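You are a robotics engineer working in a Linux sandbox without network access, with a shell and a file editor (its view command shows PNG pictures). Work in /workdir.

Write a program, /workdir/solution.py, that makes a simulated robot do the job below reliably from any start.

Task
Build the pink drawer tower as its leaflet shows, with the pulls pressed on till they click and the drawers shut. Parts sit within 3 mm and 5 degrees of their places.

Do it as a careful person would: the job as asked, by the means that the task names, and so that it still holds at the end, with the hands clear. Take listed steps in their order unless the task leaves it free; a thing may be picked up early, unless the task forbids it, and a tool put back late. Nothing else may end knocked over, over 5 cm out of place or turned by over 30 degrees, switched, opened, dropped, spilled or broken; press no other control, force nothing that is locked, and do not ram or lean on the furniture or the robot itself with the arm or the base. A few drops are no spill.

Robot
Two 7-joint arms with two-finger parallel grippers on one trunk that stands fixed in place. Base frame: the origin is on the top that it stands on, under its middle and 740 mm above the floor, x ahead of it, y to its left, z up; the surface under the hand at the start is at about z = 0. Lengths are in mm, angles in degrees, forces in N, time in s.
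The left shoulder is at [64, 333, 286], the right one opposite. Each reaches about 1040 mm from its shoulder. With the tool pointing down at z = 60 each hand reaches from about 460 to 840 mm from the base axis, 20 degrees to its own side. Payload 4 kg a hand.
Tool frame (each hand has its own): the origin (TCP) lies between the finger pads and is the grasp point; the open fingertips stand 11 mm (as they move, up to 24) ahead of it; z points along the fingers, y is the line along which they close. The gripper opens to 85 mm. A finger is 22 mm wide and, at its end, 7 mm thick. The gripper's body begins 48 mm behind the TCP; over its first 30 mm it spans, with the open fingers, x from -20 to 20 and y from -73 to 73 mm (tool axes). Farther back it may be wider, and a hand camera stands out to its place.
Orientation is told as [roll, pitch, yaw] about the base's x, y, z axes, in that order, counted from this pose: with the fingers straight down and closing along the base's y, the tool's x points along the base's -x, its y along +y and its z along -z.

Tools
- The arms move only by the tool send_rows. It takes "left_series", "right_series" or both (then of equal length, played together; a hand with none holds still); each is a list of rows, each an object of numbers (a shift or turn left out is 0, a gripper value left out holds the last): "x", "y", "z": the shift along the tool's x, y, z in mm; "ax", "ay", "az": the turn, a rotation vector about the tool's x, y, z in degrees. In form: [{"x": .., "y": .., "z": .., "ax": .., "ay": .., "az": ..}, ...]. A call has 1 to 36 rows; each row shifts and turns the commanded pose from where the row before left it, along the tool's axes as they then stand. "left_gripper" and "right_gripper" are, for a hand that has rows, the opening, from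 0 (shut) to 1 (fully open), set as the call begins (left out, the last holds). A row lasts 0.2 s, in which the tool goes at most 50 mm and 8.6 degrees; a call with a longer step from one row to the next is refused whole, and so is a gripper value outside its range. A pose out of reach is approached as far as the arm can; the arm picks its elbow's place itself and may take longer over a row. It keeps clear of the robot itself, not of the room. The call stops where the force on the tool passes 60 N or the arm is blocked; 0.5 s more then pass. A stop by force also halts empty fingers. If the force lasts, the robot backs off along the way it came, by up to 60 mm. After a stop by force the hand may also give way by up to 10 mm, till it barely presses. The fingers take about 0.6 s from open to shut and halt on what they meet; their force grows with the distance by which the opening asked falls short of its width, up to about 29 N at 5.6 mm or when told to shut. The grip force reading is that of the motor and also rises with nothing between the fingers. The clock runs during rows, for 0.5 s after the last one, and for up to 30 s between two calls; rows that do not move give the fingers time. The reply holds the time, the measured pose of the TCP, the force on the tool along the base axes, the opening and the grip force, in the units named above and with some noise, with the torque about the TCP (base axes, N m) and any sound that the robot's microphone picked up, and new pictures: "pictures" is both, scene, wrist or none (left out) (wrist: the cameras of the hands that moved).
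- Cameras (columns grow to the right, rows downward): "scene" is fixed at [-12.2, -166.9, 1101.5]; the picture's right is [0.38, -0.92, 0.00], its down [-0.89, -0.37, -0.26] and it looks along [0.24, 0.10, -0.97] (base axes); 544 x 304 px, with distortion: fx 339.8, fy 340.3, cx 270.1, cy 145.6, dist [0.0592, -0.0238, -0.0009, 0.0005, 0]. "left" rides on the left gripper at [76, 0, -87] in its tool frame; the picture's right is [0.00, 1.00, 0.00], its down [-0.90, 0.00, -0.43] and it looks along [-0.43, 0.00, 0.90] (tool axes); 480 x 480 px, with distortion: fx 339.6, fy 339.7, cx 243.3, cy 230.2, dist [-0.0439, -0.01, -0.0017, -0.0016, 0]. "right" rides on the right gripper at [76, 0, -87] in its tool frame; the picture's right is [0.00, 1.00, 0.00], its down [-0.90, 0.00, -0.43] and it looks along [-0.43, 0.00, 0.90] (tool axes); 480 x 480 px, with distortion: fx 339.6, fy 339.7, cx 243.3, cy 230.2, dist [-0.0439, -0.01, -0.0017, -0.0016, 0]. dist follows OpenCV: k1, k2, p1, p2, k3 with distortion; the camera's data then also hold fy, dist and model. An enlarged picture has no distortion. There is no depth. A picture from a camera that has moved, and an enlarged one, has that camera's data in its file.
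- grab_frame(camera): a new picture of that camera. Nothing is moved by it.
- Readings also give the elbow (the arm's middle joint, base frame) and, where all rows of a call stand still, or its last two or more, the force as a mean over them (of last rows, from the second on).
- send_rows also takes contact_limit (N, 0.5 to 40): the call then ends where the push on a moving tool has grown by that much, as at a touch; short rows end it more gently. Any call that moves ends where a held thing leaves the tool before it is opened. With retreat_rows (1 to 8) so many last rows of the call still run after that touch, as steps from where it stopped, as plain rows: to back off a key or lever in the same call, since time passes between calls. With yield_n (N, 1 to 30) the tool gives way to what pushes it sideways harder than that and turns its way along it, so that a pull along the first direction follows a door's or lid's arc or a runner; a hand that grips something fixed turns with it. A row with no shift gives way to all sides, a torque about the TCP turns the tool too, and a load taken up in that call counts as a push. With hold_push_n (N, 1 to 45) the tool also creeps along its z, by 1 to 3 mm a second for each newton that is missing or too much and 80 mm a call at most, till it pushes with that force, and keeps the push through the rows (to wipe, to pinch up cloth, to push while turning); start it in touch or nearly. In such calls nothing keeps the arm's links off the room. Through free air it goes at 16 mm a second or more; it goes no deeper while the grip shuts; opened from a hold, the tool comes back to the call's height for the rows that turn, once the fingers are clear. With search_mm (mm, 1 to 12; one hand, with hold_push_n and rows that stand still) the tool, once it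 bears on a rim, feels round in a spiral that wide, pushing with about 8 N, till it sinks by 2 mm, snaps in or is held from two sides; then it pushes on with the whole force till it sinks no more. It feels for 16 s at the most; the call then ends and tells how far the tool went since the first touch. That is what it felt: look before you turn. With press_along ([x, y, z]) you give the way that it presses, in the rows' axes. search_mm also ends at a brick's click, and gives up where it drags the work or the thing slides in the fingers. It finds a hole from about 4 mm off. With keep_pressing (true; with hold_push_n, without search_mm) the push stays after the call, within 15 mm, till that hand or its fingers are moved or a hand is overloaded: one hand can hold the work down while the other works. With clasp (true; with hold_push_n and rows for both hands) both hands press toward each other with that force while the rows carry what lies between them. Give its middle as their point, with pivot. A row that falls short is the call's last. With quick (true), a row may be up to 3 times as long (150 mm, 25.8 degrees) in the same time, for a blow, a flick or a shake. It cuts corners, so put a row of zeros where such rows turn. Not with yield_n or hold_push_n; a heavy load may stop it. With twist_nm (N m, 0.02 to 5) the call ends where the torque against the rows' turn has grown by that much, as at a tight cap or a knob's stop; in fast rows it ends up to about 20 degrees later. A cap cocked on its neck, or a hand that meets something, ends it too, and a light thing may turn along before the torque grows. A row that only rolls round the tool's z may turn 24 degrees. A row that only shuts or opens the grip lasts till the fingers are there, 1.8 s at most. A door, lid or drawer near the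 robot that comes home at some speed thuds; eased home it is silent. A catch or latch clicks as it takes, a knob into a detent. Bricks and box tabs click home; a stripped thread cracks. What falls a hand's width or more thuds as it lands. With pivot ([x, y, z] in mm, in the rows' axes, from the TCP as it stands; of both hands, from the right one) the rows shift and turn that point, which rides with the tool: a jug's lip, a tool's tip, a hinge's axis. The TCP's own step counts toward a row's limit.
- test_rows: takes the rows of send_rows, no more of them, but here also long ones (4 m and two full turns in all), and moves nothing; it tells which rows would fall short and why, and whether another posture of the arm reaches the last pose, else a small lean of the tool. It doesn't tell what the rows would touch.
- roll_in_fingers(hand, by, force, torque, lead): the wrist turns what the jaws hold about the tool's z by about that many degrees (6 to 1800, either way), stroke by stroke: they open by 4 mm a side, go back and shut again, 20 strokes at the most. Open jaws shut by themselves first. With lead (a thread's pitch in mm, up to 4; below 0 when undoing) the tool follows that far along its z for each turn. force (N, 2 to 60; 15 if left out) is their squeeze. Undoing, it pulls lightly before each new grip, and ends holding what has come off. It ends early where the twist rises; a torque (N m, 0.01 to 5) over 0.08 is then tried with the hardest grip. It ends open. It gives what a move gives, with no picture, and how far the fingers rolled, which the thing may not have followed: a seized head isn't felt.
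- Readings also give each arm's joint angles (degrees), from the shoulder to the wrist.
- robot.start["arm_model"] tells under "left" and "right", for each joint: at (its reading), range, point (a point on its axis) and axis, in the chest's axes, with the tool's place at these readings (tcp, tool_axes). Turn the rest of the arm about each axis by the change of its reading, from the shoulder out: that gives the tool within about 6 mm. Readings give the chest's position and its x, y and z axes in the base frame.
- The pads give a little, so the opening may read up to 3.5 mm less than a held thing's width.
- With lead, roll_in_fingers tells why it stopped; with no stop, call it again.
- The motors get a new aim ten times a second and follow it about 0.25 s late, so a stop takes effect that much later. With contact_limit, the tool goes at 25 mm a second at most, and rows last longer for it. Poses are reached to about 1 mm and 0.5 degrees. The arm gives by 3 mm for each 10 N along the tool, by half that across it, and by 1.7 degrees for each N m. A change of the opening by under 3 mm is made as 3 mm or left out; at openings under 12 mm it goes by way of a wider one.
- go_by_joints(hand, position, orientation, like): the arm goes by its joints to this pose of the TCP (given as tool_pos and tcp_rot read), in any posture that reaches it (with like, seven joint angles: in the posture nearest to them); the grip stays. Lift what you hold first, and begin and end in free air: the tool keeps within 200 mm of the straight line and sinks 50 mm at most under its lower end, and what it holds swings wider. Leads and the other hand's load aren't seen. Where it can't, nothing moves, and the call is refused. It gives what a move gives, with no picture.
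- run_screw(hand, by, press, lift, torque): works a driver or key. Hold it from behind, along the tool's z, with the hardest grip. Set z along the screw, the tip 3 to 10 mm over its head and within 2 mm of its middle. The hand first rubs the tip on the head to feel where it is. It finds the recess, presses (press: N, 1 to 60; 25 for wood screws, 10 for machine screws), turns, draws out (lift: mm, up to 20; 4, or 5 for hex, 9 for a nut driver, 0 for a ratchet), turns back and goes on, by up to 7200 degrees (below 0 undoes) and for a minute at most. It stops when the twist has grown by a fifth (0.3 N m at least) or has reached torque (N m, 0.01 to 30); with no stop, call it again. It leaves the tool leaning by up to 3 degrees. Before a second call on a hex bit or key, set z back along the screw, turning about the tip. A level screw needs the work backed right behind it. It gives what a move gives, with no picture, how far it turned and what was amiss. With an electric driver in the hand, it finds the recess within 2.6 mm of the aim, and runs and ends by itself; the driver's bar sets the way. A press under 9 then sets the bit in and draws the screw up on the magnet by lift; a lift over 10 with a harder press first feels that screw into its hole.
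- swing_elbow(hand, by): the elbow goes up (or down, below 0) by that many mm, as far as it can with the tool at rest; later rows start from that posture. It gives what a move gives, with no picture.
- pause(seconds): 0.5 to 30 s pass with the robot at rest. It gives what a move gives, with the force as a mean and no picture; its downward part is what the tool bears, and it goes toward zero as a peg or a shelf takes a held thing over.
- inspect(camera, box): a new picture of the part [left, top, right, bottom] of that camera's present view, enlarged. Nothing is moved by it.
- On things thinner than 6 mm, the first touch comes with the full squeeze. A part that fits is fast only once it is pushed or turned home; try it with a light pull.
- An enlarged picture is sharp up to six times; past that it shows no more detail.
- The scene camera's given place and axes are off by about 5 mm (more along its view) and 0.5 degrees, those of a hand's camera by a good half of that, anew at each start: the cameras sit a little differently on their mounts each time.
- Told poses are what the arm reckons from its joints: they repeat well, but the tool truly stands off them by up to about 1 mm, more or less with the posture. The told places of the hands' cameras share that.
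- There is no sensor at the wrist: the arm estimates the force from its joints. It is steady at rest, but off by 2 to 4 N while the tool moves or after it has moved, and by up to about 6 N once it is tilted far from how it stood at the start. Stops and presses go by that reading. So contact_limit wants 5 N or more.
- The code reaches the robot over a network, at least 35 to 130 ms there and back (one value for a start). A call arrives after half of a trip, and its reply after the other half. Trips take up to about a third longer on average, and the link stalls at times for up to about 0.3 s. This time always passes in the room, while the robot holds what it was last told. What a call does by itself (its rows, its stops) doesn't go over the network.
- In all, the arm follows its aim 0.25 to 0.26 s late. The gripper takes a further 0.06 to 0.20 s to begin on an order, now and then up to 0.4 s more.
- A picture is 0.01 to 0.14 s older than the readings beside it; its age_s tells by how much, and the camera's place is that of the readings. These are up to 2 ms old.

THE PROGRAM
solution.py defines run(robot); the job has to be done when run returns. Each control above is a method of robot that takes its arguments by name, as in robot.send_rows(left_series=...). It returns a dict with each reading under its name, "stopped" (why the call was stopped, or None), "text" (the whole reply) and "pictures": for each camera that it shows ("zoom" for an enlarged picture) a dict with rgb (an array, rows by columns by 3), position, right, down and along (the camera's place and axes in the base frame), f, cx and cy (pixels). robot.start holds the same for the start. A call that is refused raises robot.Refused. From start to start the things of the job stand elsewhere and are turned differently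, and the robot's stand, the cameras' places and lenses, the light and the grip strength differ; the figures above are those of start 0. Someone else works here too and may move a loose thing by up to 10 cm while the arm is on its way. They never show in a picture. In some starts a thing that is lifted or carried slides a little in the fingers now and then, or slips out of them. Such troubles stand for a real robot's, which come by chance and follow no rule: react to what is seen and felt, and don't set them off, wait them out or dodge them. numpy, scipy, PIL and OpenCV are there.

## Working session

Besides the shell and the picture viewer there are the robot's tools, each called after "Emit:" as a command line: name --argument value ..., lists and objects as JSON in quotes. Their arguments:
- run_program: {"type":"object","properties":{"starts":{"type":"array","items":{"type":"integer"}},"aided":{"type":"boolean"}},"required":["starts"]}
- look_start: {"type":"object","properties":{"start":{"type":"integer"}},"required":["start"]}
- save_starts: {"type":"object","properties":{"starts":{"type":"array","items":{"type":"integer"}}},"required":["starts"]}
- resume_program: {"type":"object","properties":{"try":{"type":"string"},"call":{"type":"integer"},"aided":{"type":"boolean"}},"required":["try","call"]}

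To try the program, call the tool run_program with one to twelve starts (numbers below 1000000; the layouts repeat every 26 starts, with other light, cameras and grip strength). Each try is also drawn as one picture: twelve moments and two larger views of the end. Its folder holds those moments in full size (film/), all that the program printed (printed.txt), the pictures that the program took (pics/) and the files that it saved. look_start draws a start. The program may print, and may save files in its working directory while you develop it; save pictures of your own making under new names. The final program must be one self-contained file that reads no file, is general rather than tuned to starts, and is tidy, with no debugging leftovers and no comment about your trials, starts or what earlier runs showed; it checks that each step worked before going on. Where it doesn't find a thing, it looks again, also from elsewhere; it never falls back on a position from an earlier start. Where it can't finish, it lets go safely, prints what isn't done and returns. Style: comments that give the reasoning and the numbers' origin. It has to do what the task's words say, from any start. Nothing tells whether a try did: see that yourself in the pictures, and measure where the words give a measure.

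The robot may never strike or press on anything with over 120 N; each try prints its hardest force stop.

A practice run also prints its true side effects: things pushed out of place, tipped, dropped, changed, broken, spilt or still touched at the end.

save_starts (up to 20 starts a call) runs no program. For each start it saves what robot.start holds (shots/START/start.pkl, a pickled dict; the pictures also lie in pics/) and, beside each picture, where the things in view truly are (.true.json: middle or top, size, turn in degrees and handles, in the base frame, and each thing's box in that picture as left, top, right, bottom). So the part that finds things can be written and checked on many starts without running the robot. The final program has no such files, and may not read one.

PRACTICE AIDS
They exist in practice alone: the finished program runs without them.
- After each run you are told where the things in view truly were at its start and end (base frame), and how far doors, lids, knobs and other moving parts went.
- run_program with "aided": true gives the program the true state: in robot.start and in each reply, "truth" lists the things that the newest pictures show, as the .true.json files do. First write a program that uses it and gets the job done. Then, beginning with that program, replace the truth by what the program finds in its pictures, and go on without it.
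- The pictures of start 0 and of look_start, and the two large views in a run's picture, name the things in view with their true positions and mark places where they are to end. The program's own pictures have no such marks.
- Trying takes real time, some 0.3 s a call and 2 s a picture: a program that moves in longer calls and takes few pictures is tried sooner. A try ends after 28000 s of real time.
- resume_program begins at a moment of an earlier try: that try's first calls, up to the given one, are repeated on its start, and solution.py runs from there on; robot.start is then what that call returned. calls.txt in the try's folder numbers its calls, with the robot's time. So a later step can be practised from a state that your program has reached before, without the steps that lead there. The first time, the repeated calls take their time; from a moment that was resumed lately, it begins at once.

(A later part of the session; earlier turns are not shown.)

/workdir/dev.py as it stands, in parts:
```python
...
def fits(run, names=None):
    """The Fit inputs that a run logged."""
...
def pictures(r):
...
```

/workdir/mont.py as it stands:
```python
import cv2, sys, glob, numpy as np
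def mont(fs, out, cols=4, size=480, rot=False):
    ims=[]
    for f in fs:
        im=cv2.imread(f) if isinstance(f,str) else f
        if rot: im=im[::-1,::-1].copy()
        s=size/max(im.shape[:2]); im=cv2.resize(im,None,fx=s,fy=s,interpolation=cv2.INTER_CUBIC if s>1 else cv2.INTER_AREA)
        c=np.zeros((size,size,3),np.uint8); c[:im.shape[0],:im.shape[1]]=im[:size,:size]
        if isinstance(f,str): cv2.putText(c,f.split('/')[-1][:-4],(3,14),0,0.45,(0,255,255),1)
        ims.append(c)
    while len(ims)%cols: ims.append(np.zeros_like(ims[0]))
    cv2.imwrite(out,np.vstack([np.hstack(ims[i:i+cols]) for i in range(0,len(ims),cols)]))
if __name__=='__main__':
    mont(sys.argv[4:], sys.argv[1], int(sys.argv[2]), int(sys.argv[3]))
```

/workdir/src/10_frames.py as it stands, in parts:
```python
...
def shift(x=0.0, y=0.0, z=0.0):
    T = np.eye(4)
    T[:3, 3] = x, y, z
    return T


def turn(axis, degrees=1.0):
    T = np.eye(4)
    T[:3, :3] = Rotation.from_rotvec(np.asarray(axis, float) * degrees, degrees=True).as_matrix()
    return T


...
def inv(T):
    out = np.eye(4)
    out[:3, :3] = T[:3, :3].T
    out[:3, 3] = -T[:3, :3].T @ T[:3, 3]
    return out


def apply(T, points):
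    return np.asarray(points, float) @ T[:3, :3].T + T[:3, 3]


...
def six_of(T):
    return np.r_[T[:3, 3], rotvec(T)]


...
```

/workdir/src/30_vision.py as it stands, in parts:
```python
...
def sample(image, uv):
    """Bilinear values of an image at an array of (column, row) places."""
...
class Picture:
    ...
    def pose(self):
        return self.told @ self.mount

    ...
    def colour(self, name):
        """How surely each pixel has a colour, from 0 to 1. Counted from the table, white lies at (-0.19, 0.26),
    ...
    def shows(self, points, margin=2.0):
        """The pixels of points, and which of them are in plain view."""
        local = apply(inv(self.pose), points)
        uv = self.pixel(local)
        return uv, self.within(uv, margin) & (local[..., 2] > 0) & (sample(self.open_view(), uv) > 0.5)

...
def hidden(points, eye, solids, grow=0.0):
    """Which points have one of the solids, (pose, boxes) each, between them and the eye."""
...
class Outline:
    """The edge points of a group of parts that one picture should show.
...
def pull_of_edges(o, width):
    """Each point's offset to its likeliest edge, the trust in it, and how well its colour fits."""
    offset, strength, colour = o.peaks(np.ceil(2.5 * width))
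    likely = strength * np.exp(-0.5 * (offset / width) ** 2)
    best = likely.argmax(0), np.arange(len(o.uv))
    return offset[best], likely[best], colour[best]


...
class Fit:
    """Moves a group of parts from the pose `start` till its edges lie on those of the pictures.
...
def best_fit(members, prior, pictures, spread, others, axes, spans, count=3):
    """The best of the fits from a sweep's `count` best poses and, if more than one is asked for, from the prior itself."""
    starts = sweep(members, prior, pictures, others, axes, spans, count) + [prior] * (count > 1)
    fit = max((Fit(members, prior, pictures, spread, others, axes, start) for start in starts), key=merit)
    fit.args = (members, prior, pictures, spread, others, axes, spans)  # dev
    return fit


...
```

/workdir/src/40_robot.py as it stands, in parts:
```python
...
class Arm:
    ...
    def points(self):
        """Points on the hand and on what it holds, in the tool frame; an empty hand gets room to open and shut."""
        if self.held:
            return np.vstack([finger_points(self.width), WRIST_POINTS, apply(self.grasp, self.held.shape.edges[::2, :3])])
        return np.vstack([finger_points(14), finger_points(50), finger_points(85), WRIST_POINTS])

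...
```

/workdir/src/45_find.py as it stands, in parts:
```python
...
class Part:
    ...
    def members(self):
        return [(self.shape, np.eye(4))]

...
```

View /workdir/tmp/m.png

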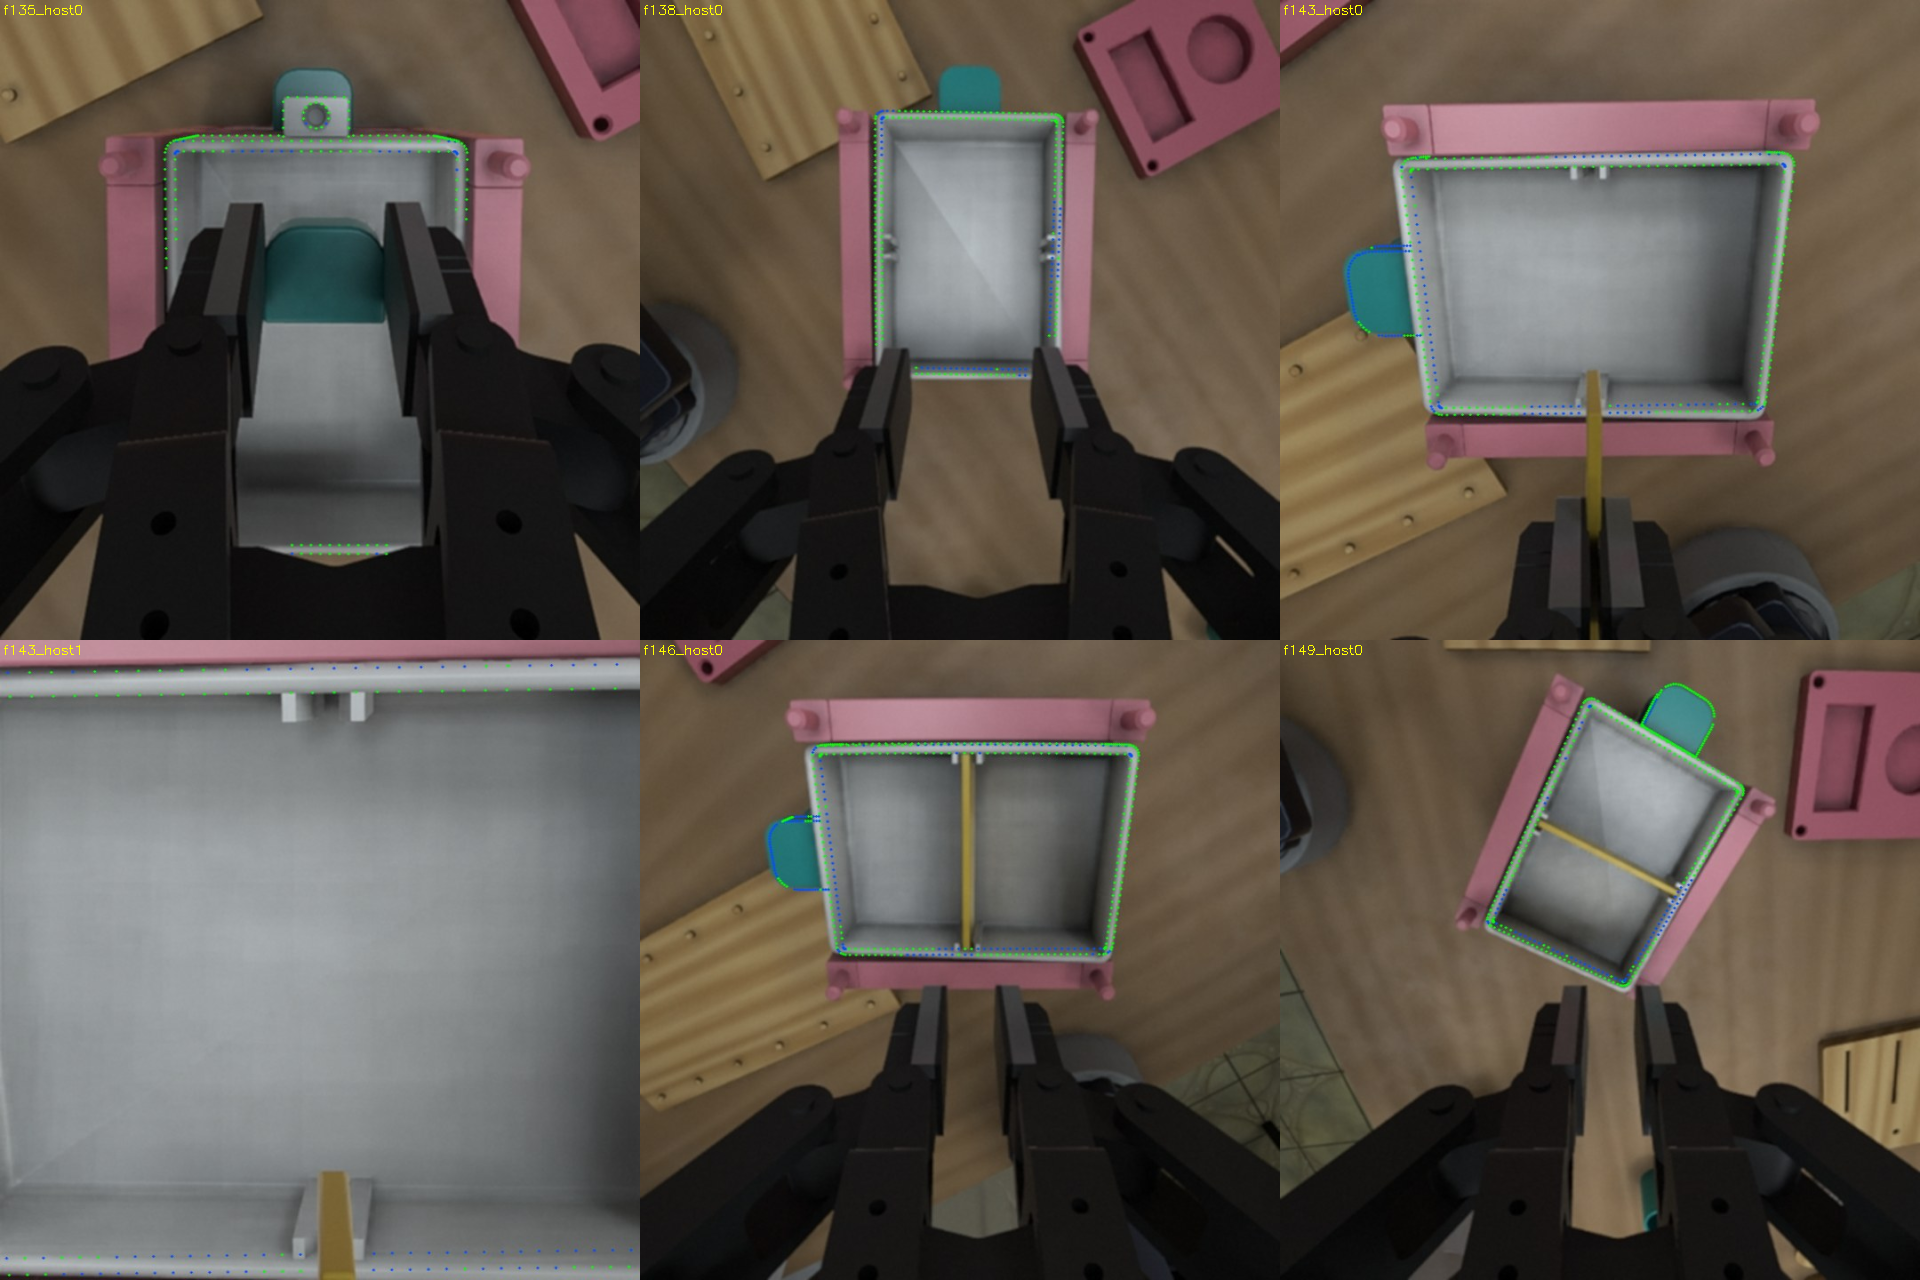

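```bash
cd /workdir && cat > t41.py <<'E'
import sys, glob, numpy as np, dev, solution as S
from multiprocessing import Pool
RIDE = S.shift(0,-54,0) @ S.turn(S.X, 4.8) @ S.shift(0,56,0)
def one(run):
    out = []
    for r in dev.fits(run, 'host'):
        pics, m = dev.pictures(r), dev.members(r)
        a = S.best_fit(m, r.prior, pics, r.spread, r.others, r.axes, r.spans)
        p = r.prior @ RIDE
        b = S.best_fit(m, p, pics, r.spread, r.others, p, {1: (4, 1)})
        out.append((run, r.n, len(pics), len(m), a.match, b.match, a.merit, b.merit, a.seen, b.seen, S.six_of(S.inv(r.prior) @ b.pose)[1]))
    return out
if __name__ == '__main__':
    runs = [d.split('/')[1] for p in sys.argv[1:] for d in sorted(glob.glob(f'runs/{p}*'))]
    with Pool(2) as pool:
        rows = sum(pool.map(one, runs), [])
    rows.sort(key=lambda r: r[4] - r[5])
    print(len(rows))
    for r in rows[:25]: print(r[0], r[1], r[2], r[3], *['%.2f' % v for v in r[4:]])
    d = np.array([r[5] - r[4] for r in rows]); print(np.percentile(d, [5, 25, 50, 75, 95]))
E
time python3 t41.py 030 029
```

```text
191
030_start157 138 1 1 0.56 0.75 132.82 219.59 446.30 446.28 0.39
030_start157 149 1 2 0.57 0.74 165.30 262.71 524.07 538.01 -0.16
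030_start157 146 1 2 0.53 0.70 165.36 266.17 596.46 594.47 1.58
030_start157 143 2 2 0.43 0.57 146.90 228.98 838.72 752.87 2.58
029_start176 160 1 3 0.53 0.64 4.44 6.28 16.46 16.30 2.13
029_start176 158 1 3 0.00 0.00 0.00 0.00 0.00 0.00 5.79
029_start181 146 1 3 0.00 0.00 0.00 0.00 0.00 0.00 1.80
029_start181 148 1 3 0.00 0.00 0.00 0.00 0.00 0.00 1.80
029_start181 150 1 3 0.62 0.62 20.34 20.27 55.72 55.59 2.46
030_start180 178 1 3 0.62 0.59 76.20 83.99 208.91 249.99 1.28
030_start171 143 1 3 0.63 0.60 78.08 70.77 213.74 212.38 1.03
029_start173 233 1 3 0.56 0.52 60.09 55.20 195.52 208.68 1.58
030_start180 174 1 3 0.63 0.59 74.23 70.29 194.13 207.84 1.90
029_start173 235 1 3 0.63 0.57 80.17 75.17 211.35 235.82 1.75
030_start171 145 1 3 0.66 0.60 80.52 78.30 195.15 223.05 1.28
030_start180 176 1 3 0.65 0.58 87.03 72.96 219.82 222.65 1.66
029_start178 154 1 3 0.59 0.52 74.00 59.72 223.17 224.00 0.79
030_start165 162 1 3 0.57 0.50 78.85 61.34 247.61 250.09 1.89
029_start178 158 1 3 0.61 0.53 74.54 69.72 209.21 249.57 1.08
030_start159 154 1 3 0.48 0.41 43.04 27.92 187.59 185.13 1.62
030_start165 160 1 3 0.56 0.48 58.75 49.69 191.02 217.33 1.41
029_start158 199 1 3 0.63 0.55 79.64 62.50 213.61 213.20 1.46
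030_start166 37 2 2 0.56 0.48 189.18 127.00 628.80 600.79 0.33
029_start181 78 2 2 0.53 0.45 184.65 128.78 684.30 687.83 2.32
029_start178 156 1 3 0.63 0.54 83.53 65.51 224.77 225.49 1.74
[-0.3  -0.22 -0.19 -0.13 -0.03]
real	2m27.445s
user	4m30.423s
sys	0m0.609s
```

```bash
cd /workdir && sed -n 1119,1260p runs/030_start157/log.txt | grep -v ' \. ' | cut -c1-200 | head -70; cat src/45_find.py | sed -n 1,110p
```

```text
[1761  1857] SETBACK the top does not sit right
[1762  1857] PLAN top [219. -60. 137.] right width 18.4 cost 0.01 leans 3 0 
[1763  1857]     lookout [ 29. -19.  70.] 0.42
[1769  1868]   fit f163 see_top match 0.67 seen 696 doubt [0.07 0.07 0.17 0.17 0.17 0.09]
[1769  1868]     merits [290, 23, 139, -14] moved [ 0.1  0.  -0.1 -0.1  0.   0. ]
[1781  1878]     lookout [  4. -53.  40.] 0.68
[1785  1881]   fit f164 hand_top match 0.60 seen 517 doubt [0.1  0.13 0.18 0.38 0.24 0.16]
[1785  1881]     slid [ 0.11 -0.16  0.37 -0.38 -0.27 -0.27]
[1790  1881]   fit f165 tower match 0.32 seen 345 doubt [0.11 0.27 0.6  0.24 0.24 0.17]
[1790  1881]     tower moved [-0.62  0.43 -0.76  0.03  0.07  0.55]
[1790  1881] SETBACK the tower is not where it was
[1808  1893]   fit f166 tower match 0.42 seen 885 doubt [0.24 0.29 0.65 0.23 0.23 0.21]
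[1808  1893]     NOTE tower refound [-1.8 -1.  -0.3 -0.  -0.  -0.1]
[1815  1907]   fit f167 tower match 0.00 seen 0 doubt 0.0
[1815  1907]     tower moved [-8.89 -9.1   1.11  0.05  0.06 -6.  ]
[1815  1907]   fit f168 check_wall match 0.00 seen 0 doubt 0.0
[1815  1907]     CHECK wall [-3. -3.  0. -0.  0.  0.]
[1820  1912]   fit f169 tower match 0.47 seen 320 doubt [0.13 0.4  0.74 0.25 0.22 0.21]
[1820  1912]     tower moved [0.84 0.3  1.19 0.06 0.16 0.07]
[1820  1912]   fit f170 check_wall match 0.65 seen 253 doubt [0.95 0.77 1.14 1.6  1.61 0.21]
[1820  1912]     CHECK wall [-0.29 -0.25  0.81 -0.71 -0.08 -0.3 ]
[1825  1920]   fit f171 tower match 0.00 seen 0 doubt 0.0
[1825  1920]     tower moved [-9.21 -8.98 -0.1  -0.   -0.1  -6.  ]
[1825  1920]   fit f172 check_wall match 0.00 seen 0 doubt 0.0
[1825  1920]     CHECK wall [-3. -3.  0.  0.  0.  0.]
[1830  1926]   fit f173 tower match 0.51 seen 342 doubt [0.12 0.38 0.56 0.24 0.25 0.2 ]
[1830  1926]     tower moved [-0.76 -0.32 -1.17  0.04 -0.14  0.01]
[1831  1926]   fit f174 check_wall match 0.49 seen 253 doubt [1.03 1.04 1.54 1.8  1.76 0.24]
[1831  1926]     CHECK wall [-0.04 -2.86 -0.27  0.55 -0.02 -0.15]
[1838  1937]   fit f175 tower match 0.56 seen 434 doubt [0.12 0.35 0.44 0.24 0.24 0.19]
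[1838  1937]     tower moved [ 0.35  1.44  0.29 -0.05  0.01  0.04]
[1838  1937]   fit f176 check_wall match 0.47 seen 251 doubt [1.07 0.96 1.49 1.84 1.83 0.25]
[1838  1937]     CHECK wall [-0.    0.68 -0.54 -0.06 -0.02 -0.05]
[1839  1937]     lookout [  4. -53.  40.] 0.71
[1850  1948]   fit f177 hand_top match 0.61 seen 517 doubt [0.1  0.13 0.18 0.37 0.24 0.16]
[1850  1948]     slid [ 0.22  0.03 -0.19  0.03  0.11  0.06]
[1854  1948]   fit f178 tower match 0.31 seen 318 doubt [0.11 0.39 0.65 0.24 0.24 0.18]
[1854  1948]     tower moved [ 0.4  -0.54 -1.23  0.05  0.03  0.56]
[1854  1948] SETBACK the tower is not where it was
[1873  1960]   fit f179 tower match 0.41 seen 878 doubt [0.25 0.31 0.67 0.23 0.23 0.22]
[1873  1960]     NOTE tower refound [-0.  -0.3 -0.4 -0.  -0.1 -0.1]
[1882  1973]   fit f180 tower match 0.00 seen 0 doubt 0.0
[1882  1973]     tower moved [-8.71 -9.03  1.2   0.01  0.14 -6.  ]
[1882  1973]   fit f181 check_wall match 0.00 seen 0 doubt 0.0
[1882  1973]     CHECK wall [-3. -3. -0. -0.  0. -0.]
[1888  1978]   fit f182 tower match 0.36 seen 430 doubt [0.13 0.37 0.61 0.25 0.23 0.2 ]
[1888  1978]     tower moved [ 1.   -0.66  0.81  0.02  0.41 -0.39]
[1888  1978]   fit f183 check_wall match 0.63 seen 252 doubt [0.95 0.77 1.16 1.59 1.61 0.21]
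[1888  1978]     CHECK wall [-0.22 -0.14  1.08 -0.34  0.19  0.08]
[1892  1984]   fit f184 tower match 0.00 seen 0 doubt 0.0
[1892  1984]     tower moved [-9.54 -8.98  0.33  0.01 -0.26 -6.  ]
[1892  1984]   fit f185 check_wall match 0.00 seen 0 doubt 0.0
[1892  1984]     CHECK wall [-3. -3. -0.  0.  0.  0.]
[1898  1989]   fit f186 tower match 0.56 seen 433 doubt [0.12 0.35 0.43 0.24 0.24 0.19]
[1898  1989]     tower moved [-0.7   1.05 -0.71 -0.02 -0.31  0.5 ]
[1898  1989]   fit f187 check_wall match 0.48 seen 251 doubt [1.06 0.96 1.48 1.83 1.81 0.25]
[1898  1989]     CHECK wall [-0.03  0.68 -0.51  0.04 -0.01 -0.08]
[1899  1989]     lookout [  4. -53.  40.] 0.71
[1910  2001]   fit f188 hand_top match 0.60 seen 517 doubt [0.1  0.13 0.18 0.37 0.25 0.16]
[1910  2001]     slid [-0.06 -0.2  -0.05  0.03 -0.07 -0.08]
[1916  2001]   fit f189 tower match 0.28 seen 317 doubt [0.12 0.39 0.64 0.24 0.24 0.19]
[1916  2001]     tower moved [ 0.3  -0.67 -1.06  0.06  0.05  0.61]
[1916  2001] SETBACK the tower is not where it was
[1936  2012]   fit f190 tower match 0.40 seen 877 doubt [0.25 0.31 0.67 0.24 0.23 0.22]
[1936  2012]     NOTE tower refound [ 0.1 -0.4  0.2 -0.  -0.  -0. ]
[1944  2023]   fit f191 tower match 0.00 seen 0 doubt 0.0
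[1944  2023]     tower moved [-8.82 -9.05  0.93  0.02  0.09 -6.  ]
[1944  2023]   fit f192 check_wall match 0.00 seen 0 doubt 0.0
[1944  2023]     CHECK wall [-3. -3.  0. -0.  0.  0.]
[1949  2029]   fit f193 tower match 0.39 seen 445 doubt [0.12 0.37 0.61 0.25 0.24 0.19]


# ------------------------------------------------------------------ finding the parts

KIT = dict(base=1, wall=6, drawer=3, pull=3, divider=3, shelf=2, top=1, cup=1)


def lying(kind, rotation):
    """The pose of a part that is turned so and touches the table."""
    return shift(z=-apply(rotation, SHAPES[kind].hull)[:, 2].min()) @ rotation


# The ways in which the parts lie about. Walls stand in a rack 8 mm high and dividers in slots 4 mm above the table.
# A pull leans on its stem (30 degrees follow from its sizes) or stands on its flat back.
RESTS = {kind: [np.eye(4)] for kind in SHAPES}
RESTS.update(wall=[shift(z=8)], divider=[shift(z=4)], pull=[lying('pull', turn(X, a)) for a in (30.4, -90)])

# The ways in which a part can be laid on the bare table to be taken anew.
STOPS = {**RESTS, 'wall': [np.eye(4)], 'divider': [np.eye(4)]}

# More such ways, for a part that has fallen over and takes two quarter turns to set upright.
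# Stood on its stem, a pull falls forward.
HALFWAYS = dict(wall=[(Y, 90), (Y, -90)], drawer=[(X, -90)], pull=[(X, 0), (X, 90)], cup=[(X, 90)])

# All ways in which a part may lie after a fall.
FALLS = dict(wall=[(Z, 0), (Y, 90), (Y, -90)], divider=[(Z, 0), (X, 90), (X, -90)], cup=[(X, 90), (X, 180)],
             drawer=[(Y, 90), (Y, -90), (X, -90), (X, 180)], pull=[(X, 180), (Y, 90), (Y, -90), (X, 90)])
ALL_RESTS = {kind: RESTS[kind] + [lying(kind, turn(*way)) for way in FALLS.get(kind, [])] for kind in SHAPES}


class Part:
    def __init__(self, kind, pose):
        self.kind, self.shape, self.pose = kind, SHAPES[kind], pose
        self.seat = None  # where it is built in
        self.lost = False  # whether its pose is only a guess
        self.match = 0.0  # the share of its edges that the search for it found

    @property
    def members(self):
        return [(self.shape, np.eye(4))]

    @property
    def solid(self):
        return self.pose, self.shape.boxes

    @property
    def middle(self):
        return apply(self.pose, self.shape.middle)

    @property
    def top(self):
        return apply(self.pose, self.shape.hull)[:, 2].max()

    @property
    def bottom(self):
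        return apply(self.pose, self.shape.hull)[:, 2].min()

    def lies(self, rests):
        """Whether it lies in one of these ways, and so on no other part."""
        return any(np.all(abs(self.pose[2] - rest[2]) < [0.03, 0.03, 0.03, 1.5]) for rest in rests[self.kind])

    def overlaps(self, other):
        """Whether the two fill the same space, as two readings of one thing do."""
        return any(np.mean(box_distance(apply(inv(b.pose) @ a.pose, a.shape.edges[::3, :3]), b.shape.bounds[None]) < -0.5) > 0.1
                   for a, b in ((self, other), (other, self))) or norm(self.middle - other.middle) < 10


def as_it_lies(part):
    """The part's pose, turned as it is, with its middle over the origin and touching the table."""
    return shift(*-part.middle[:2], -part.bottom) @ part.pose


def members_of(parts, pose):
    """Parts that move as one, with their places in the frame `pose`."""
    return [(part.shape, inv(pose) @ part.pose) for part in parts]


def steepness(picture, points):
    """The cosine of the angle between the view and the vertical."""
    return unit(picture.pose[:3, 3] - points)[..., 2]


def best_views(pictures, part, count):
    """The pictures that show the part most fully and most steeply."""
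    points = apply(part.pose, part.shape.edges[::5, :3])
    worth = np.array([p.shows(points)[1].mean() ** 3 * steepness(p, part.middle) ** 2 for p in pictures])
    return [pictures[k] for k in np.argsort(-worth)[:count] if worth[k] > 0.2]


def plan_view(pictures, colour, level, corner, cells, cell):
    """A map of a colour at some height, rows along y; the steeper a view, the more it counts."""
    total, weight = np.zeros((2, cells[1], cells[0]), np.float32)
    for picture in pictures:
        uv, shown = picture.ground(level, corner, cells, cell)
        total += shown * cv2.remap(picture.colour(colour), uv, None, cv2.INTER_LINEAR)
        weight += shown
    return total / np.maximum(weight, 1e-3)


def stencil(kind, pose, cell):
    """The part seen from above, counting for it, in a border of 6 mm that counts against it."""
    shape = SHAPES[kind]
    half = int(norm(apply(pose, shape.edges[:, :3])[:, :2]).max() / cell) + 5
    mask = np.zeros((2 * half + 1,) * 2, np.uint8)
    for box in apply(pose, corners(shape.boxes)):
        fill(mask, box[:, :2] / cell + half, 1)
    border = cv2.dilate(mask, disc(6 / cell)) - mask
    return np.float32(mask / mask.sum() - border / border.sum())
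```

```bash
cd /workdir && cat src/55_grips.py; sed -n 110,208p src/45_find.py
```

```text
# ------------------------------------------------------------------ choosing a grip

# Where a part can be pinched: a frame whose y is the closing line, the half sizes of what lies between the pads,
# and a bonus for holding it near its middle.
PINCHES = dict(
    base=[(flat(0, 54.5, 13), (11, 1.5, 5), 0)],
    wall=[(flat(0, 0, 17, 90), (19, 6, 17), 0)],
    drawer=[(flat(0, -52.6, 22), (11, 1.4, 8), 0), (flat(0, 52.6, 22), (11, 1.4, 8), -0.1), (flat(0, 0, 18, 90), (19, 38, 12), 0)]
    + [(flat(k * 36.6, y, 22, 90), (11, 1.4, 8), -0.2) for k in (-1, 1) for y in (-18, 18)],
    divider=[(flat(0, 0, 17), (15, 1.5, 8), 0)],
    shelf=[(flat(k * 37.75, 0, 4, 90), (15, 13.25, 4), 0) for k in (-1, 1)]
    + [(flat(0, -46.25, 4), (11, 9.75, 4), -0.2), (flat(0, 44.25, 4), (11, 11.75, 4), -0.3)],
    top=[(flat(0, -4.5, 11), (11, 9.2, 5), 0), (flat(0, 21.2, 11), (11, 34.8, 5), -0.1),
         (flat(0, -49.2, 11), (15, 6.8, 5), -0.4)],
    pull=[(flat(0, -1, 5.25, 90), (6.5, 13, 5.25), 0), (flat(0, -5, 5.25), (5, 10.5, 5.25), -0.2)],
    cup=[(flat(0, 0, 36, yaw), (2, 21, 12), 0) for yaw in range(0, 180, 30)])

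# Poorer pinches for parts that have fallen over: a frame and half sizes as above, and the spots (x, z) in that frame to which
# a corner of the pads may reach. Those that close along a part's length let the hand turn it upright; the others only move it.
MAKESHIFTS = dict(
    wall=[(flat(0, y, 41), (1, 3, 6.5), (-4.5, 4.5), (3, 5, 7, 9)) for y in (-PEG_Y, PEG_Y)]
    + [(shift(z=17) @ turn(X, 90), (6, 17, 19), (-4, 4), (-11, 11))],
    divider=[(flat(0, 0, 12.5, 90), (1.3, 34.5, 12.5), (-0.4, 0.4), (-11, 5, 7, 9, 11)),
             (shift(z=12.5) @ turn(X, 90), (15, 12.5, 1.3), (-11, 11), (-0.4, 0.4))],
    drawer=[(shift(z=15) @ turn(X, 90), (38, 15, 54), (-24, 24), (-40, 40))],
    cup=[(flat(0, 0, 24, 90), (2, 21, 24), (-14, -8, 8, 14), (-12, -6, 0, 6, 12))])


def opening_for(width):
    """5 mm of air on either side; under 12 mm the fingers would first swing wider."""
    return float(np.clip(width + 10, 14, 85))


@functools.cache
def finger_points(opening):
    boxes = finger_boxes(opening)
    slim = boxes[:, 1, 2] > tip_ahead(opening) - 20
    return np.vstack([skin(boxes[slim], 4), skin(boxes[~slim], 9)])


WRIST_POINTS = skin(WRIST_BOXES, 16)


@dataclasses.dataclass
class Grips:
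    """Tool poses in a part's frame, each with the width gripped and a cost that grows as the pads' area shrinks."""
    poses: np.ndarray
    widths: np.ndarray
    costs: np.ndarray

    @staticmethod
    def of(rows):
        return Grips(*map(np.array, zip(*rows)))


def face_points(half_x, half_z):
    return np.stack(np.meshgrid(np.linspace(-half_x, half_x, 21), [0], np.linspace(-half_z, half_z, 21)), -1).reshape(-1, 3)


def proper_grips(kind):
    """The pads lie flat whichever way the tool leans about the closing line."""
    for frame, (half_x, half_y, half_z), bonus in PINCHES[kind]:
        face, full = face_points(half_x, half_z), min(1, 11 / half_x) * min(1, 9 / half_z)
        offsets = dict(pull=np.arange(-12, 13, 2), cup=[0]).get(kind, [0, 11 - half_x, half_x - 11] if half_x > 11 else [0])
        for lean, side, offset in itertools.product(np.arange(0, 360, 7.5), (0, 180), offsets):
            tool = turn(Y, lean) @ DOWN @ turn(Z, side) @ shift(offset)
            local = apply(inv(tool), face)
            depths = local[abs(local[:, 0]) <= 11, 2]
            for tip in np.arange(min(depths.max(), depths.min() + 20), depths.min() + 3.5, -max(0.8, half_z / 8)):
                share = np.sum(depths <= tip) / len(face) / full
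                if share > 0.22:
                    cost = 0.01 * abs(offset) - bonus - np.log(min(share, 1))
                    yield frame @ tool @ shift(z=tip - tip_ahead(2 * half_y)), 2 * half_y, cost


def makeshift_grips(kind):
    for frame, (half_x, half_y, half_z), xs, zs in MAKESHIFTS.get(kind, []):
        for lean, side, edge, x, z in itertools.product(np.arange(0, 360, 7.5), (0, 180), (-11, 11), xs, zs):
            tip = shift(x, 0, z) @ turn(Y, lean) @ DOWN @ turn(Z, side) @ shift(edge)
            local = apply(inv(tip), face_points(half_x, half_z))
            area = 4 * half_x * half_z * np.mean((abs(local[:, 0]) <= 11) & (abs(local[:, 2] + 15) <= 15))
            if area > 2.5:
                yield frame @ tip @ shift(z=-tip_ahead(2 * half_y)), 2 * half_y, 3 + 0.5 * np.log(200 / area)


@functools.cache
def grips_of(kind, makeshift=False):
    return Grips.of([*proper_grips(kind), *(makeshift_grips(kind) if makeshift else ())])


def rough_grips(part):
    """Grips across a small part's outline, however it lies; it may turn in them, so they only serve to get it into the open."""
    hull = apply(part.pose, part.shape.hull)
    for yaw, pitch, cant in itertools.product(range(0, 360, 15), (0, -20, 20), (0, -15, 15)):
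        tool = shift(*hull.mean(0)) @ tool_at(yaw, pitch) @ turn(X, cant)
        local = apply(inv(tool), hull)
        width, middle = 2.0 * round(np.ptp(local[:, 1]) / 2), (local[:, 1].min() + local[:, 1].max()) / 2
        for offset, tip in itertools.product((0, -5, 5), (6, 4, 2, 0)):
            cost = 3 + (abs(offset) - tip + width) / 10
            yield inv(part.pose) @ tool @ shift(offset, middle, tip - tip_ahead(width)), width, cost


def lean_of(tools):
    return np.degrees(np.arccos(np.clip(-tools[..., 2, 2], -1, 1)))


def drawn_back(tools):
    """The tool poses 25 mm back along the way that fingers come to a part: from above, but parallel to their pads."""
    across, out = tools[..., :3, 1], tools.copy()
    out[..., :3, 3] += 25 * unit(Z - across * across[..., 2:])
    return out


def room_costs(world, part, pose, grips, widths):
    """How well a hand can come to a part at some pose with each grip.
    Infinite where it would come within 1.5 mm of something; less room than 4, 10 or 25 mm costs a little."""
    tools, around = pose @ grips, world.terrain(pose[:3, 3], 330, 1.0, [part])
    cost, back = np.where(lean_of(tools) < 61, (lean_of(tools) / 35) ** 2, np.inf), drawn_back(tools)
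    ways = unit((back - tools)[:, :3, 3])
    _, firsts, groups = np.unique(np.c_[widths, np.round(12 * ways)], axis=0, return_index=True, return_inverse=True)
    for group, first in enumerate(firsts):
        shut, apart = finger_points(widths[first]), finger_points(opening_for(widths[first]))
        tips = shut[shut[:, 2] > shut[:, 2].max() - 1]
        # The part itself is mapped as the fingers meet it, and raised out of the map's floor.
        slope = np.degrees(np.arccos(min(1, ways[first, 2])))
        level = shift(z=400) @ turn(unit(np.cross(ways[first], Z)), slope) @ shift(*-pose[:3, 3])
        itself = Terrain([(level @ pose, part.shape.boxes)], (0, 0), 150, 1.0)
        tests = [(around, tools, tips, 1.5, 0.8, np.inf), (itself, level @ tools, apart, 1.5, 0.8, np.inf),
                 (around, tools, apart, 1.5, 0.8, np.inf), (around, tools, shut, 1.5, 0.8, np.inf),
                 (around, tools, WRIST_POINTS, 8, 6, np.inf), (around, tools, WRIST_POINTS, 25, 20, 0.4),
                 (around, tools, apart, 4, 0.8, 0.4), (around, tools, apart, 10, 0.8, 0.15)]
        if ways[first, 2] < 0.995:
            tests += [(around, back, apart, 1.5, 0.8, np.inf), (around, back, WRIST_POINTS, 8, 6, np.inf)]
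        for terrain, poses, points, margin, air, fine in tests:
            open_ones = np.flatnonzero((groups.ravel() == group) & np.isfinite(cost))
            for some in np.array_split(open_ones, len(open_ones) // 300 + 1):
                cost[some] += np.where(terrain.headroom(poses[some], points, margin) < air, fine, 0)
    return cost


def reach_cost(world, arm, tools):
    """Infinite for poses out of the arm's reach, there or 50 mm higher; being near a joint's end costs a little."""
    rounded = np.round(tools.reshape(-1, 16) / ([0.01, 0.01, 0.01, 12] * 4))  # poses within 12 mm are worked out only once
    _, first, back = np.unique(rounded, axis=0, return_index=True, return_inverse=True)
    room = np.minimum(*(world.reach(arm, shift(z=z) @ tools[first])[1] for z in (0, 50)))[back.ravel()]
    return np.where(room > 4, 0.8 * np.maximum(1 - room / 20, 0) ** 2, np.inf)


def grip_costs(world, part, pose, grips, fit=True):
    """For each arm and each grip: the cost of holding the part at this pose. Only the grips that are `fit` are tried."""
    costs = np.full((2, len(grips.poses)), np.inf)
    some = np.flatnonzero(fit & (lean_of(pose @ grips.poses) < 61))
    room = room_costs(world, part, pose, grips.poses[some], grips.widths[some])
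    some, room = some[np.isfinite(room)], room[np.isfinite(room)]
    if len(some):
        costs[:, some] = [room + reach_cost(world, arm, pose @ grips.poses[some]) for arm in world.rig.arms]
    return costs


class Seat:
    """Where a part is to go: `place` in the frame of the part `host`, or on the table if that is None.
    It meets its guides `entry` mm above, and belongs to a `step` of the leaflet."""

    def __init__(self, place, host=None, entry=0.0, step=None):
        self.place, self.host, self.entry, self.step = place, host, entry, step

    @property
    def goal(self):
        return self.host.pose @ self.place if self.host else self.place

    def miss(self, pose):
        """The shift and the turn by which a pose is off."""
        return six_of(inv(self.goal) @ pose)


@dataclasses.dataclass
class Plan:
    """Which arm takes which part by which grip (the tool's pose on the part), and to which seat."""
    arm: Arm
    part: Part
    grip: np.ndarray
    width: float
    seat: Seat
    cost: float


def plan_move(world, part, grips, seats, stops=(), shunned=()):
    """The first move on a part's best way to one of the seats, or None. On the way it may be laid down at up to three
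    of the stops and be taken anew. Grips like those of the `shunned` plans cost more."""
    fit = bool(stops) | np.any([lean_of(seat.goal @ grips.poses) < 61 for seat in seats], axis=0)
    here = grip_costs(world, part, part.pose, grips, fit) + grips.costs
    if np.isinf(here).all():
        return None
    for old in (plan for plan in shunned if plan.part is part):
        alike = (np.einsum('nij,ij->n', grips.poses[:, :3, :3], old.grip[:3, :3]) > 2.8) & (grips.widths == old.width)
        here[world.rig.arms.index(old.arm)] += 1.5 * alike
    fit = bool(stops) | np.isfinite(here).any(0)
    # A poor grip counts twice at a seat, where the part has to keep its place in the fingers.
    ends = ways = [(seat, grip_costs(world, part, seat.goal, grips, fit) + grips.costs * (grips.costs > 2)) for seat in seats]
    halts = [(stop, grip_costs(world, part, stop.goal, grips)) for stop in stops]
    for _ in range(3):
        onward = np.min([costs for _, costs in ways], axis=0) + grips.costs
        ways = ends + [(stop, costs + 2 + (costs + onward).min()) for stop, costs in halts]
    seat, total = min(((seat, here + costs) for seat, costs in ways), key=lambda way: way[1].min())
    if np.isinf(total).all():
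        return None
    side, k = np.unravel_index(total.argmin(), total.shape)
    return Plan(world.rig.arms[side], part, grips.poses[k], grips.widths[k], seat, total.min())

def hunches(kind, rest, pictures, low, high, cell=2.0):
    """Poses between the corners low and high at which the kind's colour has its outline, the likeliest first."""
    shape = SHAPES[kind]
    level = np.percentile(apply(rest, shape.edges[:, :3])[:, 2], 60)
    view = plan_view(pictures, shape.colour, level, low, np.int32((high - low) / cell), cell)
    yaws = np.arange(0, 180, 6) if shape.radius > 35 else [0]
    best, which = np.full(view.shape, -1, np.float32), np.zeros(view.shape)
    for yaw in yaws:
        score = cv2.filter2D(view, -1, stencil(kind, turn(Z, yaw) @ rest, cell), borderType=cv2.BORDER_CONSTANT)
        which[score > best], best = yaw, np.maximum(best, score)
    rows, cols = np.nonzero((best > 0.22) & (best >= ndimage.maximum_filter(best, int(40 / cell))))
    return [flat(low[0] + cell * c, low[1] + cell * r, 0, which[r, c]) @ rest
            for r, c in sorted(zip(rows, cols), key=lambda rc: -best[rc])[:KIT[kind] + 4]]


def levelled(part, rest):
    """The part's pose tipped into a way of resting, with its middle over the same spot."""
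    level = turn(Z, yaw_of(part.pose @ inv(rest))) @ rest
    return shift(*(part.middle - apply(level, part.shape.middle))[:2]) @ level


def settled(part, floor=0.0):
    """The pose of the part in the nearest way of resting on the table or on a `floor` over it, unless it leans on something."""
    pose, middle = part.pose, part.shape.middle
    if part.kind == 'pull' and pose[2, 2] > 0.95 and part.bottom < 3:  # it can't stand on its stem
        return levelled(part, RESTS['pull'][0])
    if part.kind == 'cup' and abs(pose[2, 2]) < 0.98:  # a cup may be rolled at will, so its x is made level
        pose = pose @ turn(Z, np.degrees(np.arctan2(-pose[2, 0], pose[2, 1])))
    rests = [shift(z=z) @ rest for rest in ALL_RESTS[part.kind] for z in (0, floor)]
    for rest in sorted(rests, key=lambda r: abs(apply(r, middle)[2] - part.middle[2])):
        if rest[2, :3] @ pose[2, :3] > np.cos(np.radians(6)) and abs(apply(rest, middle)[2] - part.middle[2]) < 4:
            return levelled(Part(part.kind, pose), rest)
    return shift(z=-part.bottom * (part.bottom < 3)) @ pose


def fit_resting(part, pictures, others=(), reach=6.0, angle=4.0, play=(0.05, 0.05), count=1):
    """Fits a part that has kept its way of lying, but for the `play` in its height and its tilt."""
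    step, prior = max(1.5, reach / 8), settled(part)
    spans = {0: (reach, step), 1: (reach, step)}
    if play[0] > 2:
        spans[2] = (2 * play[0], play[0] / 2)
    if part.kind != 'cup' or abs(prior[2, 2]) < 0.98:
        spans[5] = (angle, max(70 / part.shape.radius, angle / 12))
    axes = shift(*apply(prior, part.shape.middle))
    return best_fit(part.members, prior, pictures, (20, 20, play[0], play[1], play[1], 20), others, axes, spans, count)


def turnings(part):
    """The part's pose turned in all ways that look alike from above."""
    upright = part.pose[2, 2] > 0.98 and part.kind != 'pull'
    pivot, ends = (part.pose[:3, 3], [0]) if upright else (part.middle, [0, 180])
    yaws = dict(wall=ends, divider=ends, cup=ends, pull=range(0, 360, 45)).get(part.kind, range(0, 360, 90))
    return [Part(part.kind, shift(*pivot) @ turn(Z, yaw) @ shift(*-pivot) @ part.pose) for yaw in yaws]


def wood_around(part, picture):
    """How much of what surrounds the part in a picture is wood. The leaflets' prints of parts are surrounded by paper."""
    uv, shown = picture.shows(np.c_[circle(*part.middle[:2], part.shape.radius + 10, 48), np.zeros(48)])
    return sample(picture.colour('board'), uv[shown]).mean() if shown.any() else 0.0


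def confirm(part, pictures, doubt):
    """Moves a hunch onto the part and gives the merit of that; 0 if the pictures don't bear it out."""
    views, angle = best_views(pictures, part, 3), 24 if part.kind == 'pull' else 4
    if not views or np.mean([wood_around(part, view) for view in views]) < 0.25:
        return 0
    fits = [max((fit_resting(p, views[:1], reach=6 + part.shape.radius / 8, angle=angle) for p in turnings(part)), key=merit)]
    if fits[0].match < 0.33:
        return 0
    part.pose = fits[0].pose
    # The cameras' mounts may be off, so each picture gets a fit of its own. A print on a leaflet
    # stands higher than the table, so that the views disagree on its place.
    fits += [fit_resting(part, [view], reach=doubt) for view in views[1:]]
    agree = [norm(apply(f.pose, part.shape.middle) - part.middle) < doubt + 2 for f in fits]
    part.match = np.mean(np.multiply(agree, [f.match for f in fits]))
    return np.mean(np.multiply(agree, [merit(f) for f in fits])) if part.match > 0.3 else 0


def search(kinds, pictures, known, doubt=6.0, rests=RESTS):
    """Parts of these kinds that the pictures show besides the known ones, no more than the kit has."""
    spots = np.array([p.on_level(p.size * [0.5, 0.35], 0)[:2] for p in pictures])
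    low, high = np.maximum(spots.min(0) - 220, [-40, -1000]), spots.max(0) + 220
    guesses = [Part(kind, pose) for kind in kinds for rest in rests[kind] for pose in hunches(kind, rest, pictures, low, high)]
    guesses = [(confirm(part, pictures, doubt), part) for part in guesses if not any(map(part.overlaps, known))]
    found = []
    for worth, part in sorted(guesses, key=lambda g: -g[0]):
        wanted = sum(p.kind == part.kind for p in known + found) < KIT[part.kind]
        if worth > 0 and wanted and not any(map(part.overlaps, known + found)):
            found.append(part)
    return found


def find_board(dividers, pictures):
    """The board has the table's colour, so it is looked for by its edges, round the dividers that stand in it."""
    middle = np.mean([d.pose[:3, 3] for d in dividers], axis=0)
    boards = [Part('board', flat(*middle[:2], 0, yaw_of(dividers[0].pose) + yaw)) for yaw in (0, 180)]
    fits = [fit_resting(board, best_views(pictures, board, 3), [d.solid for d in dividers]) for board in boards]
    return Part('board', max(fits, key=merit).pose)
```

```bash
cd /workdir && python3 mont.py tmp/m.png 3 640 runs/030_start157/f170_check_wall0.jpg runs/030_start157/f174_check_wall0.jpg runs/030_start157/f176_check_wall0.jpg
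cat > t42.py <<'E'
import sys, glob, numpy as np, dev, solution as S
from multiprocessing import Pool
def one(run):
    out = []
    for r in dev.fits(run, 'check_wall'):
        pics, m = dev.pictures(r), dev.members(r)
        o = S.Outline(m, r.pose, pics[0], r.others)
        if not len(o.uv): continue
        _, trust, col = S.pull_of_edges(o, 1.0)
        a = S.Fit(m, r.prior, pics, r.spread, r.others, r.axes, r.pose)
        up = o.points[:, 2] > 30; peg = o.points[:, 2] > 34.5
        top = S.apply(r.pose, [(0, y, 34) for y in range(-40, 41, 4)])
        uv, ok = pics[0].shows(top); ok &= ~S.hidden(top + [0, 0, 1], pics[0].pose[:3, 3], r.others)
        pink = S.sample(pics[0].colour('pink'), uv[ok]).mean() if ok.any() else -1
        f = lambda k: trust[k] @ o.weight[k] / max(o.weight[k].sum(), 1e-6)
        out.append((run, r.n, a.match, a.seen, f(up), o.weight[up].sum(), f(peg), o.weight[peg].sum(), pink))
    return out
if __name__ == '__main__':
    runs = [d.split('/')[1] for p in sys.argv[1:] for d in sorted(glob.glob(f'runs/{p}*'))]
    with Pool(2) as pool:
        rows = sum(pool.map(one, runs), [])
    rows = [r for r in rows if r[2] > 0.4]
    print(len(rows))
    for k in (2, 4, 6):
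        rows.sort(key=lambda r: r[k]); print(k)
        for r in rows[:12]: print(r[0], r[1], *['%.2f' % v for v in r[2:]])
E
time python3 t42.py 030 029 028
```

```text
multiprocessing.pool.RemoteTraceback: 
"""
Traceback (most recent call last):
  File "/workdir/t42.py", line 5, in one
    for r in dev.fits(run, 'check_wall'):
             ~~~~~~~~^^^^^^^^^^^^^^^^^^^
  File "/workdir/dev.py", line 36, in fits
    out, fh = [], open(d + '/fits.pkl', 'rb')
                  ~~~~^^^^^^^^^^^^^^^^^^^^^^^
FileNotFoundError: [Errno 2] No such file or directory: 'runs/028_start150/fits.pkl'
"""

The above exception was the direct cause of the following exception:

Traceback (most recent call last):
  File "/workdir/t42.py", line 21, in <module>
    rows = sum(pool.map(one, runs), [])
               ~~~~~~~~^^^^^^^^^^^
FileNotFoundError: [Errno 2] No such file or directory: 'runs/028_start150/fits.pkl'

real	0m23.500s
user	0m37.702s
sys	0m1.050s
```

View /workdir/tmp/m.png

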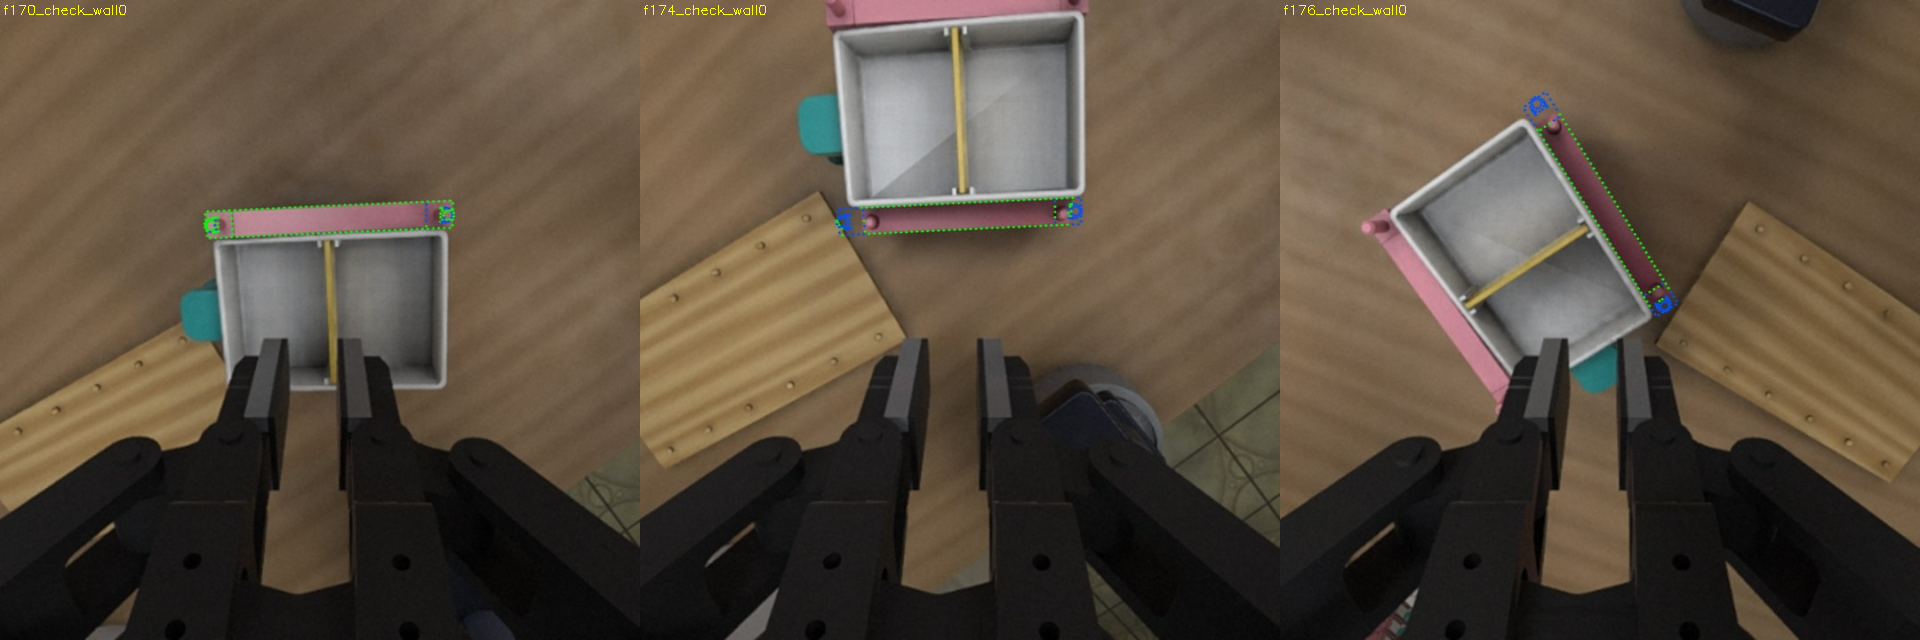

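```bash
cd /workdir && python3 - <<'E'
s=open('t42.py').read()
s=s.replace("top = S.apply(r.pose, [(0, y, 34) for y in range(-40, 41, 4)])","top = S.apply(r.pose, [(0, y, 48) for y in (-50, 50)])").replace("S.hidden(top + [0, 0, 1]","S.hidden(top + [0, 0, 2]").replace("uv[ok]).mean()","uv[ok]).min()").replace("else -1","else 2")
s=s.replace("for d in sorted(glob.glob(f'runs/{p}*'))]","for d in sorted(glob.glob(f'runs/{p}*/fits.pkl'))]").replace("(2, 4, 6)","(2, 6, 8)")
open('t42.py','w').write(s)
E
time python3 t42.py 030 029 028 027
```

```text
339
2
030_start157 176 0.47 251.45 0.65 251.45 0.07 18.70 0.00
030_start157 198 0.47 250.79 0.66 250.81 0.11 20.13 0.00
027_start95 34 0.48 326.61 0.55 205.91 0.41 22.52 1.00
030_start157 187 0.48 251.46 0.66 251.46 0.08 18.74 0.00
030_start157 174 0.49 252.62 0.67 252.61 0.14 20.30 0.00
028_start145 57 0.49 337.47 0.54 213.45 0.48 33.28 1.00
028_start145 107 0.51 338.60 0.57 214.27 0.45 35.42 1.00
028_start145 113 0.53 362.67 0.61 227.23 0.48 41.94 1.00
030_start159 116 0.53 265.43 0.57 190.76 0.38 25.89 1.00
028_start136 157 0.54 284.70 0.55 167.64 0.50 11.55 1.00
028_start136 165 0.54 284.60 0.55 167.87 0.51 11.56 1.00
028_start136 185 0.54 284.30 0.55 167.96 0.51 11.55 1.00
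6
030_start157 176 0.47 251.45 0.65 251.45 0.07 18.70 0.00
030_start157 187 0.48 251.46 0.66 251.46 0.08 18.74 0.00
030_start157 198 0.47 250.79 0.66 250.81 0.11 20.13 0.00
030_start157 174 0.49 252.62 0.67 252.61 0.14 20.30 0.00
027_start106 76 0.58 310.07 0.69 219.18 0.23 29.62 1.00
028_start140 158 0.54 331.05 0.58 213.95 0.31 31.39 1.00
029_start158 167 0.55 302.84 0.71 212.35 0.33 26.30 1.00
028_start140 100 0.54 329.77 0.57 212.90 0.33 30.85 1.00
030_start165 121 0.61 159.66 0.61 127.52 0.34 22.18 1.00
028_start147 156 0.71 198.55 0.80 231.32 0.35 11.22 1.00
028_start140 203 0.63 247.08 0.71 191.17 0.35 34.17 1.00
030_start157 132 0.73 235.22 0.81 235.22 0.36 13.20 1.00
8
030_start157 176 0.47 251.45 0.65 251.45 0.07 18.70 0.00
030_start157 187 0.48 251.46 0.66 251.46 0.08 18.74 0.00
030_start157 198 0.47 250.79 0.66 250.81 0.11 20.13 0.00
030_start157 174 0.49 252.62 0.67 252.61 0.14 20.30 0.00
027_start106 76 0.58 310.07 0.69 219.18 0.23 29.62 1.00
028_start140 158 0.54 331.05 0.58 213.95 0.31 31.39 1.00
029_start158 167 0.55 302.84 0.71 212.35 0.33 26.30 1.00
028_start140 100 0.54 329.77 0.57 212.90 0.33 30.85 1.00
030_start165 121 0.61 159.66 0.61 127.52 0.34 22.18 1.00
028_start147 156 0.71 198.55 0.80 231.32 0.35 11.22 1.00
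028_start140 203 0.63 247.08 0.71 191.17 0.35 34.17 1.00
030_start157 132 0.73 235.22 0.81 235.22 0.36 13.20 1.00
real	0m22.353s
user	0m41.077s
sys	0m1.071s
```

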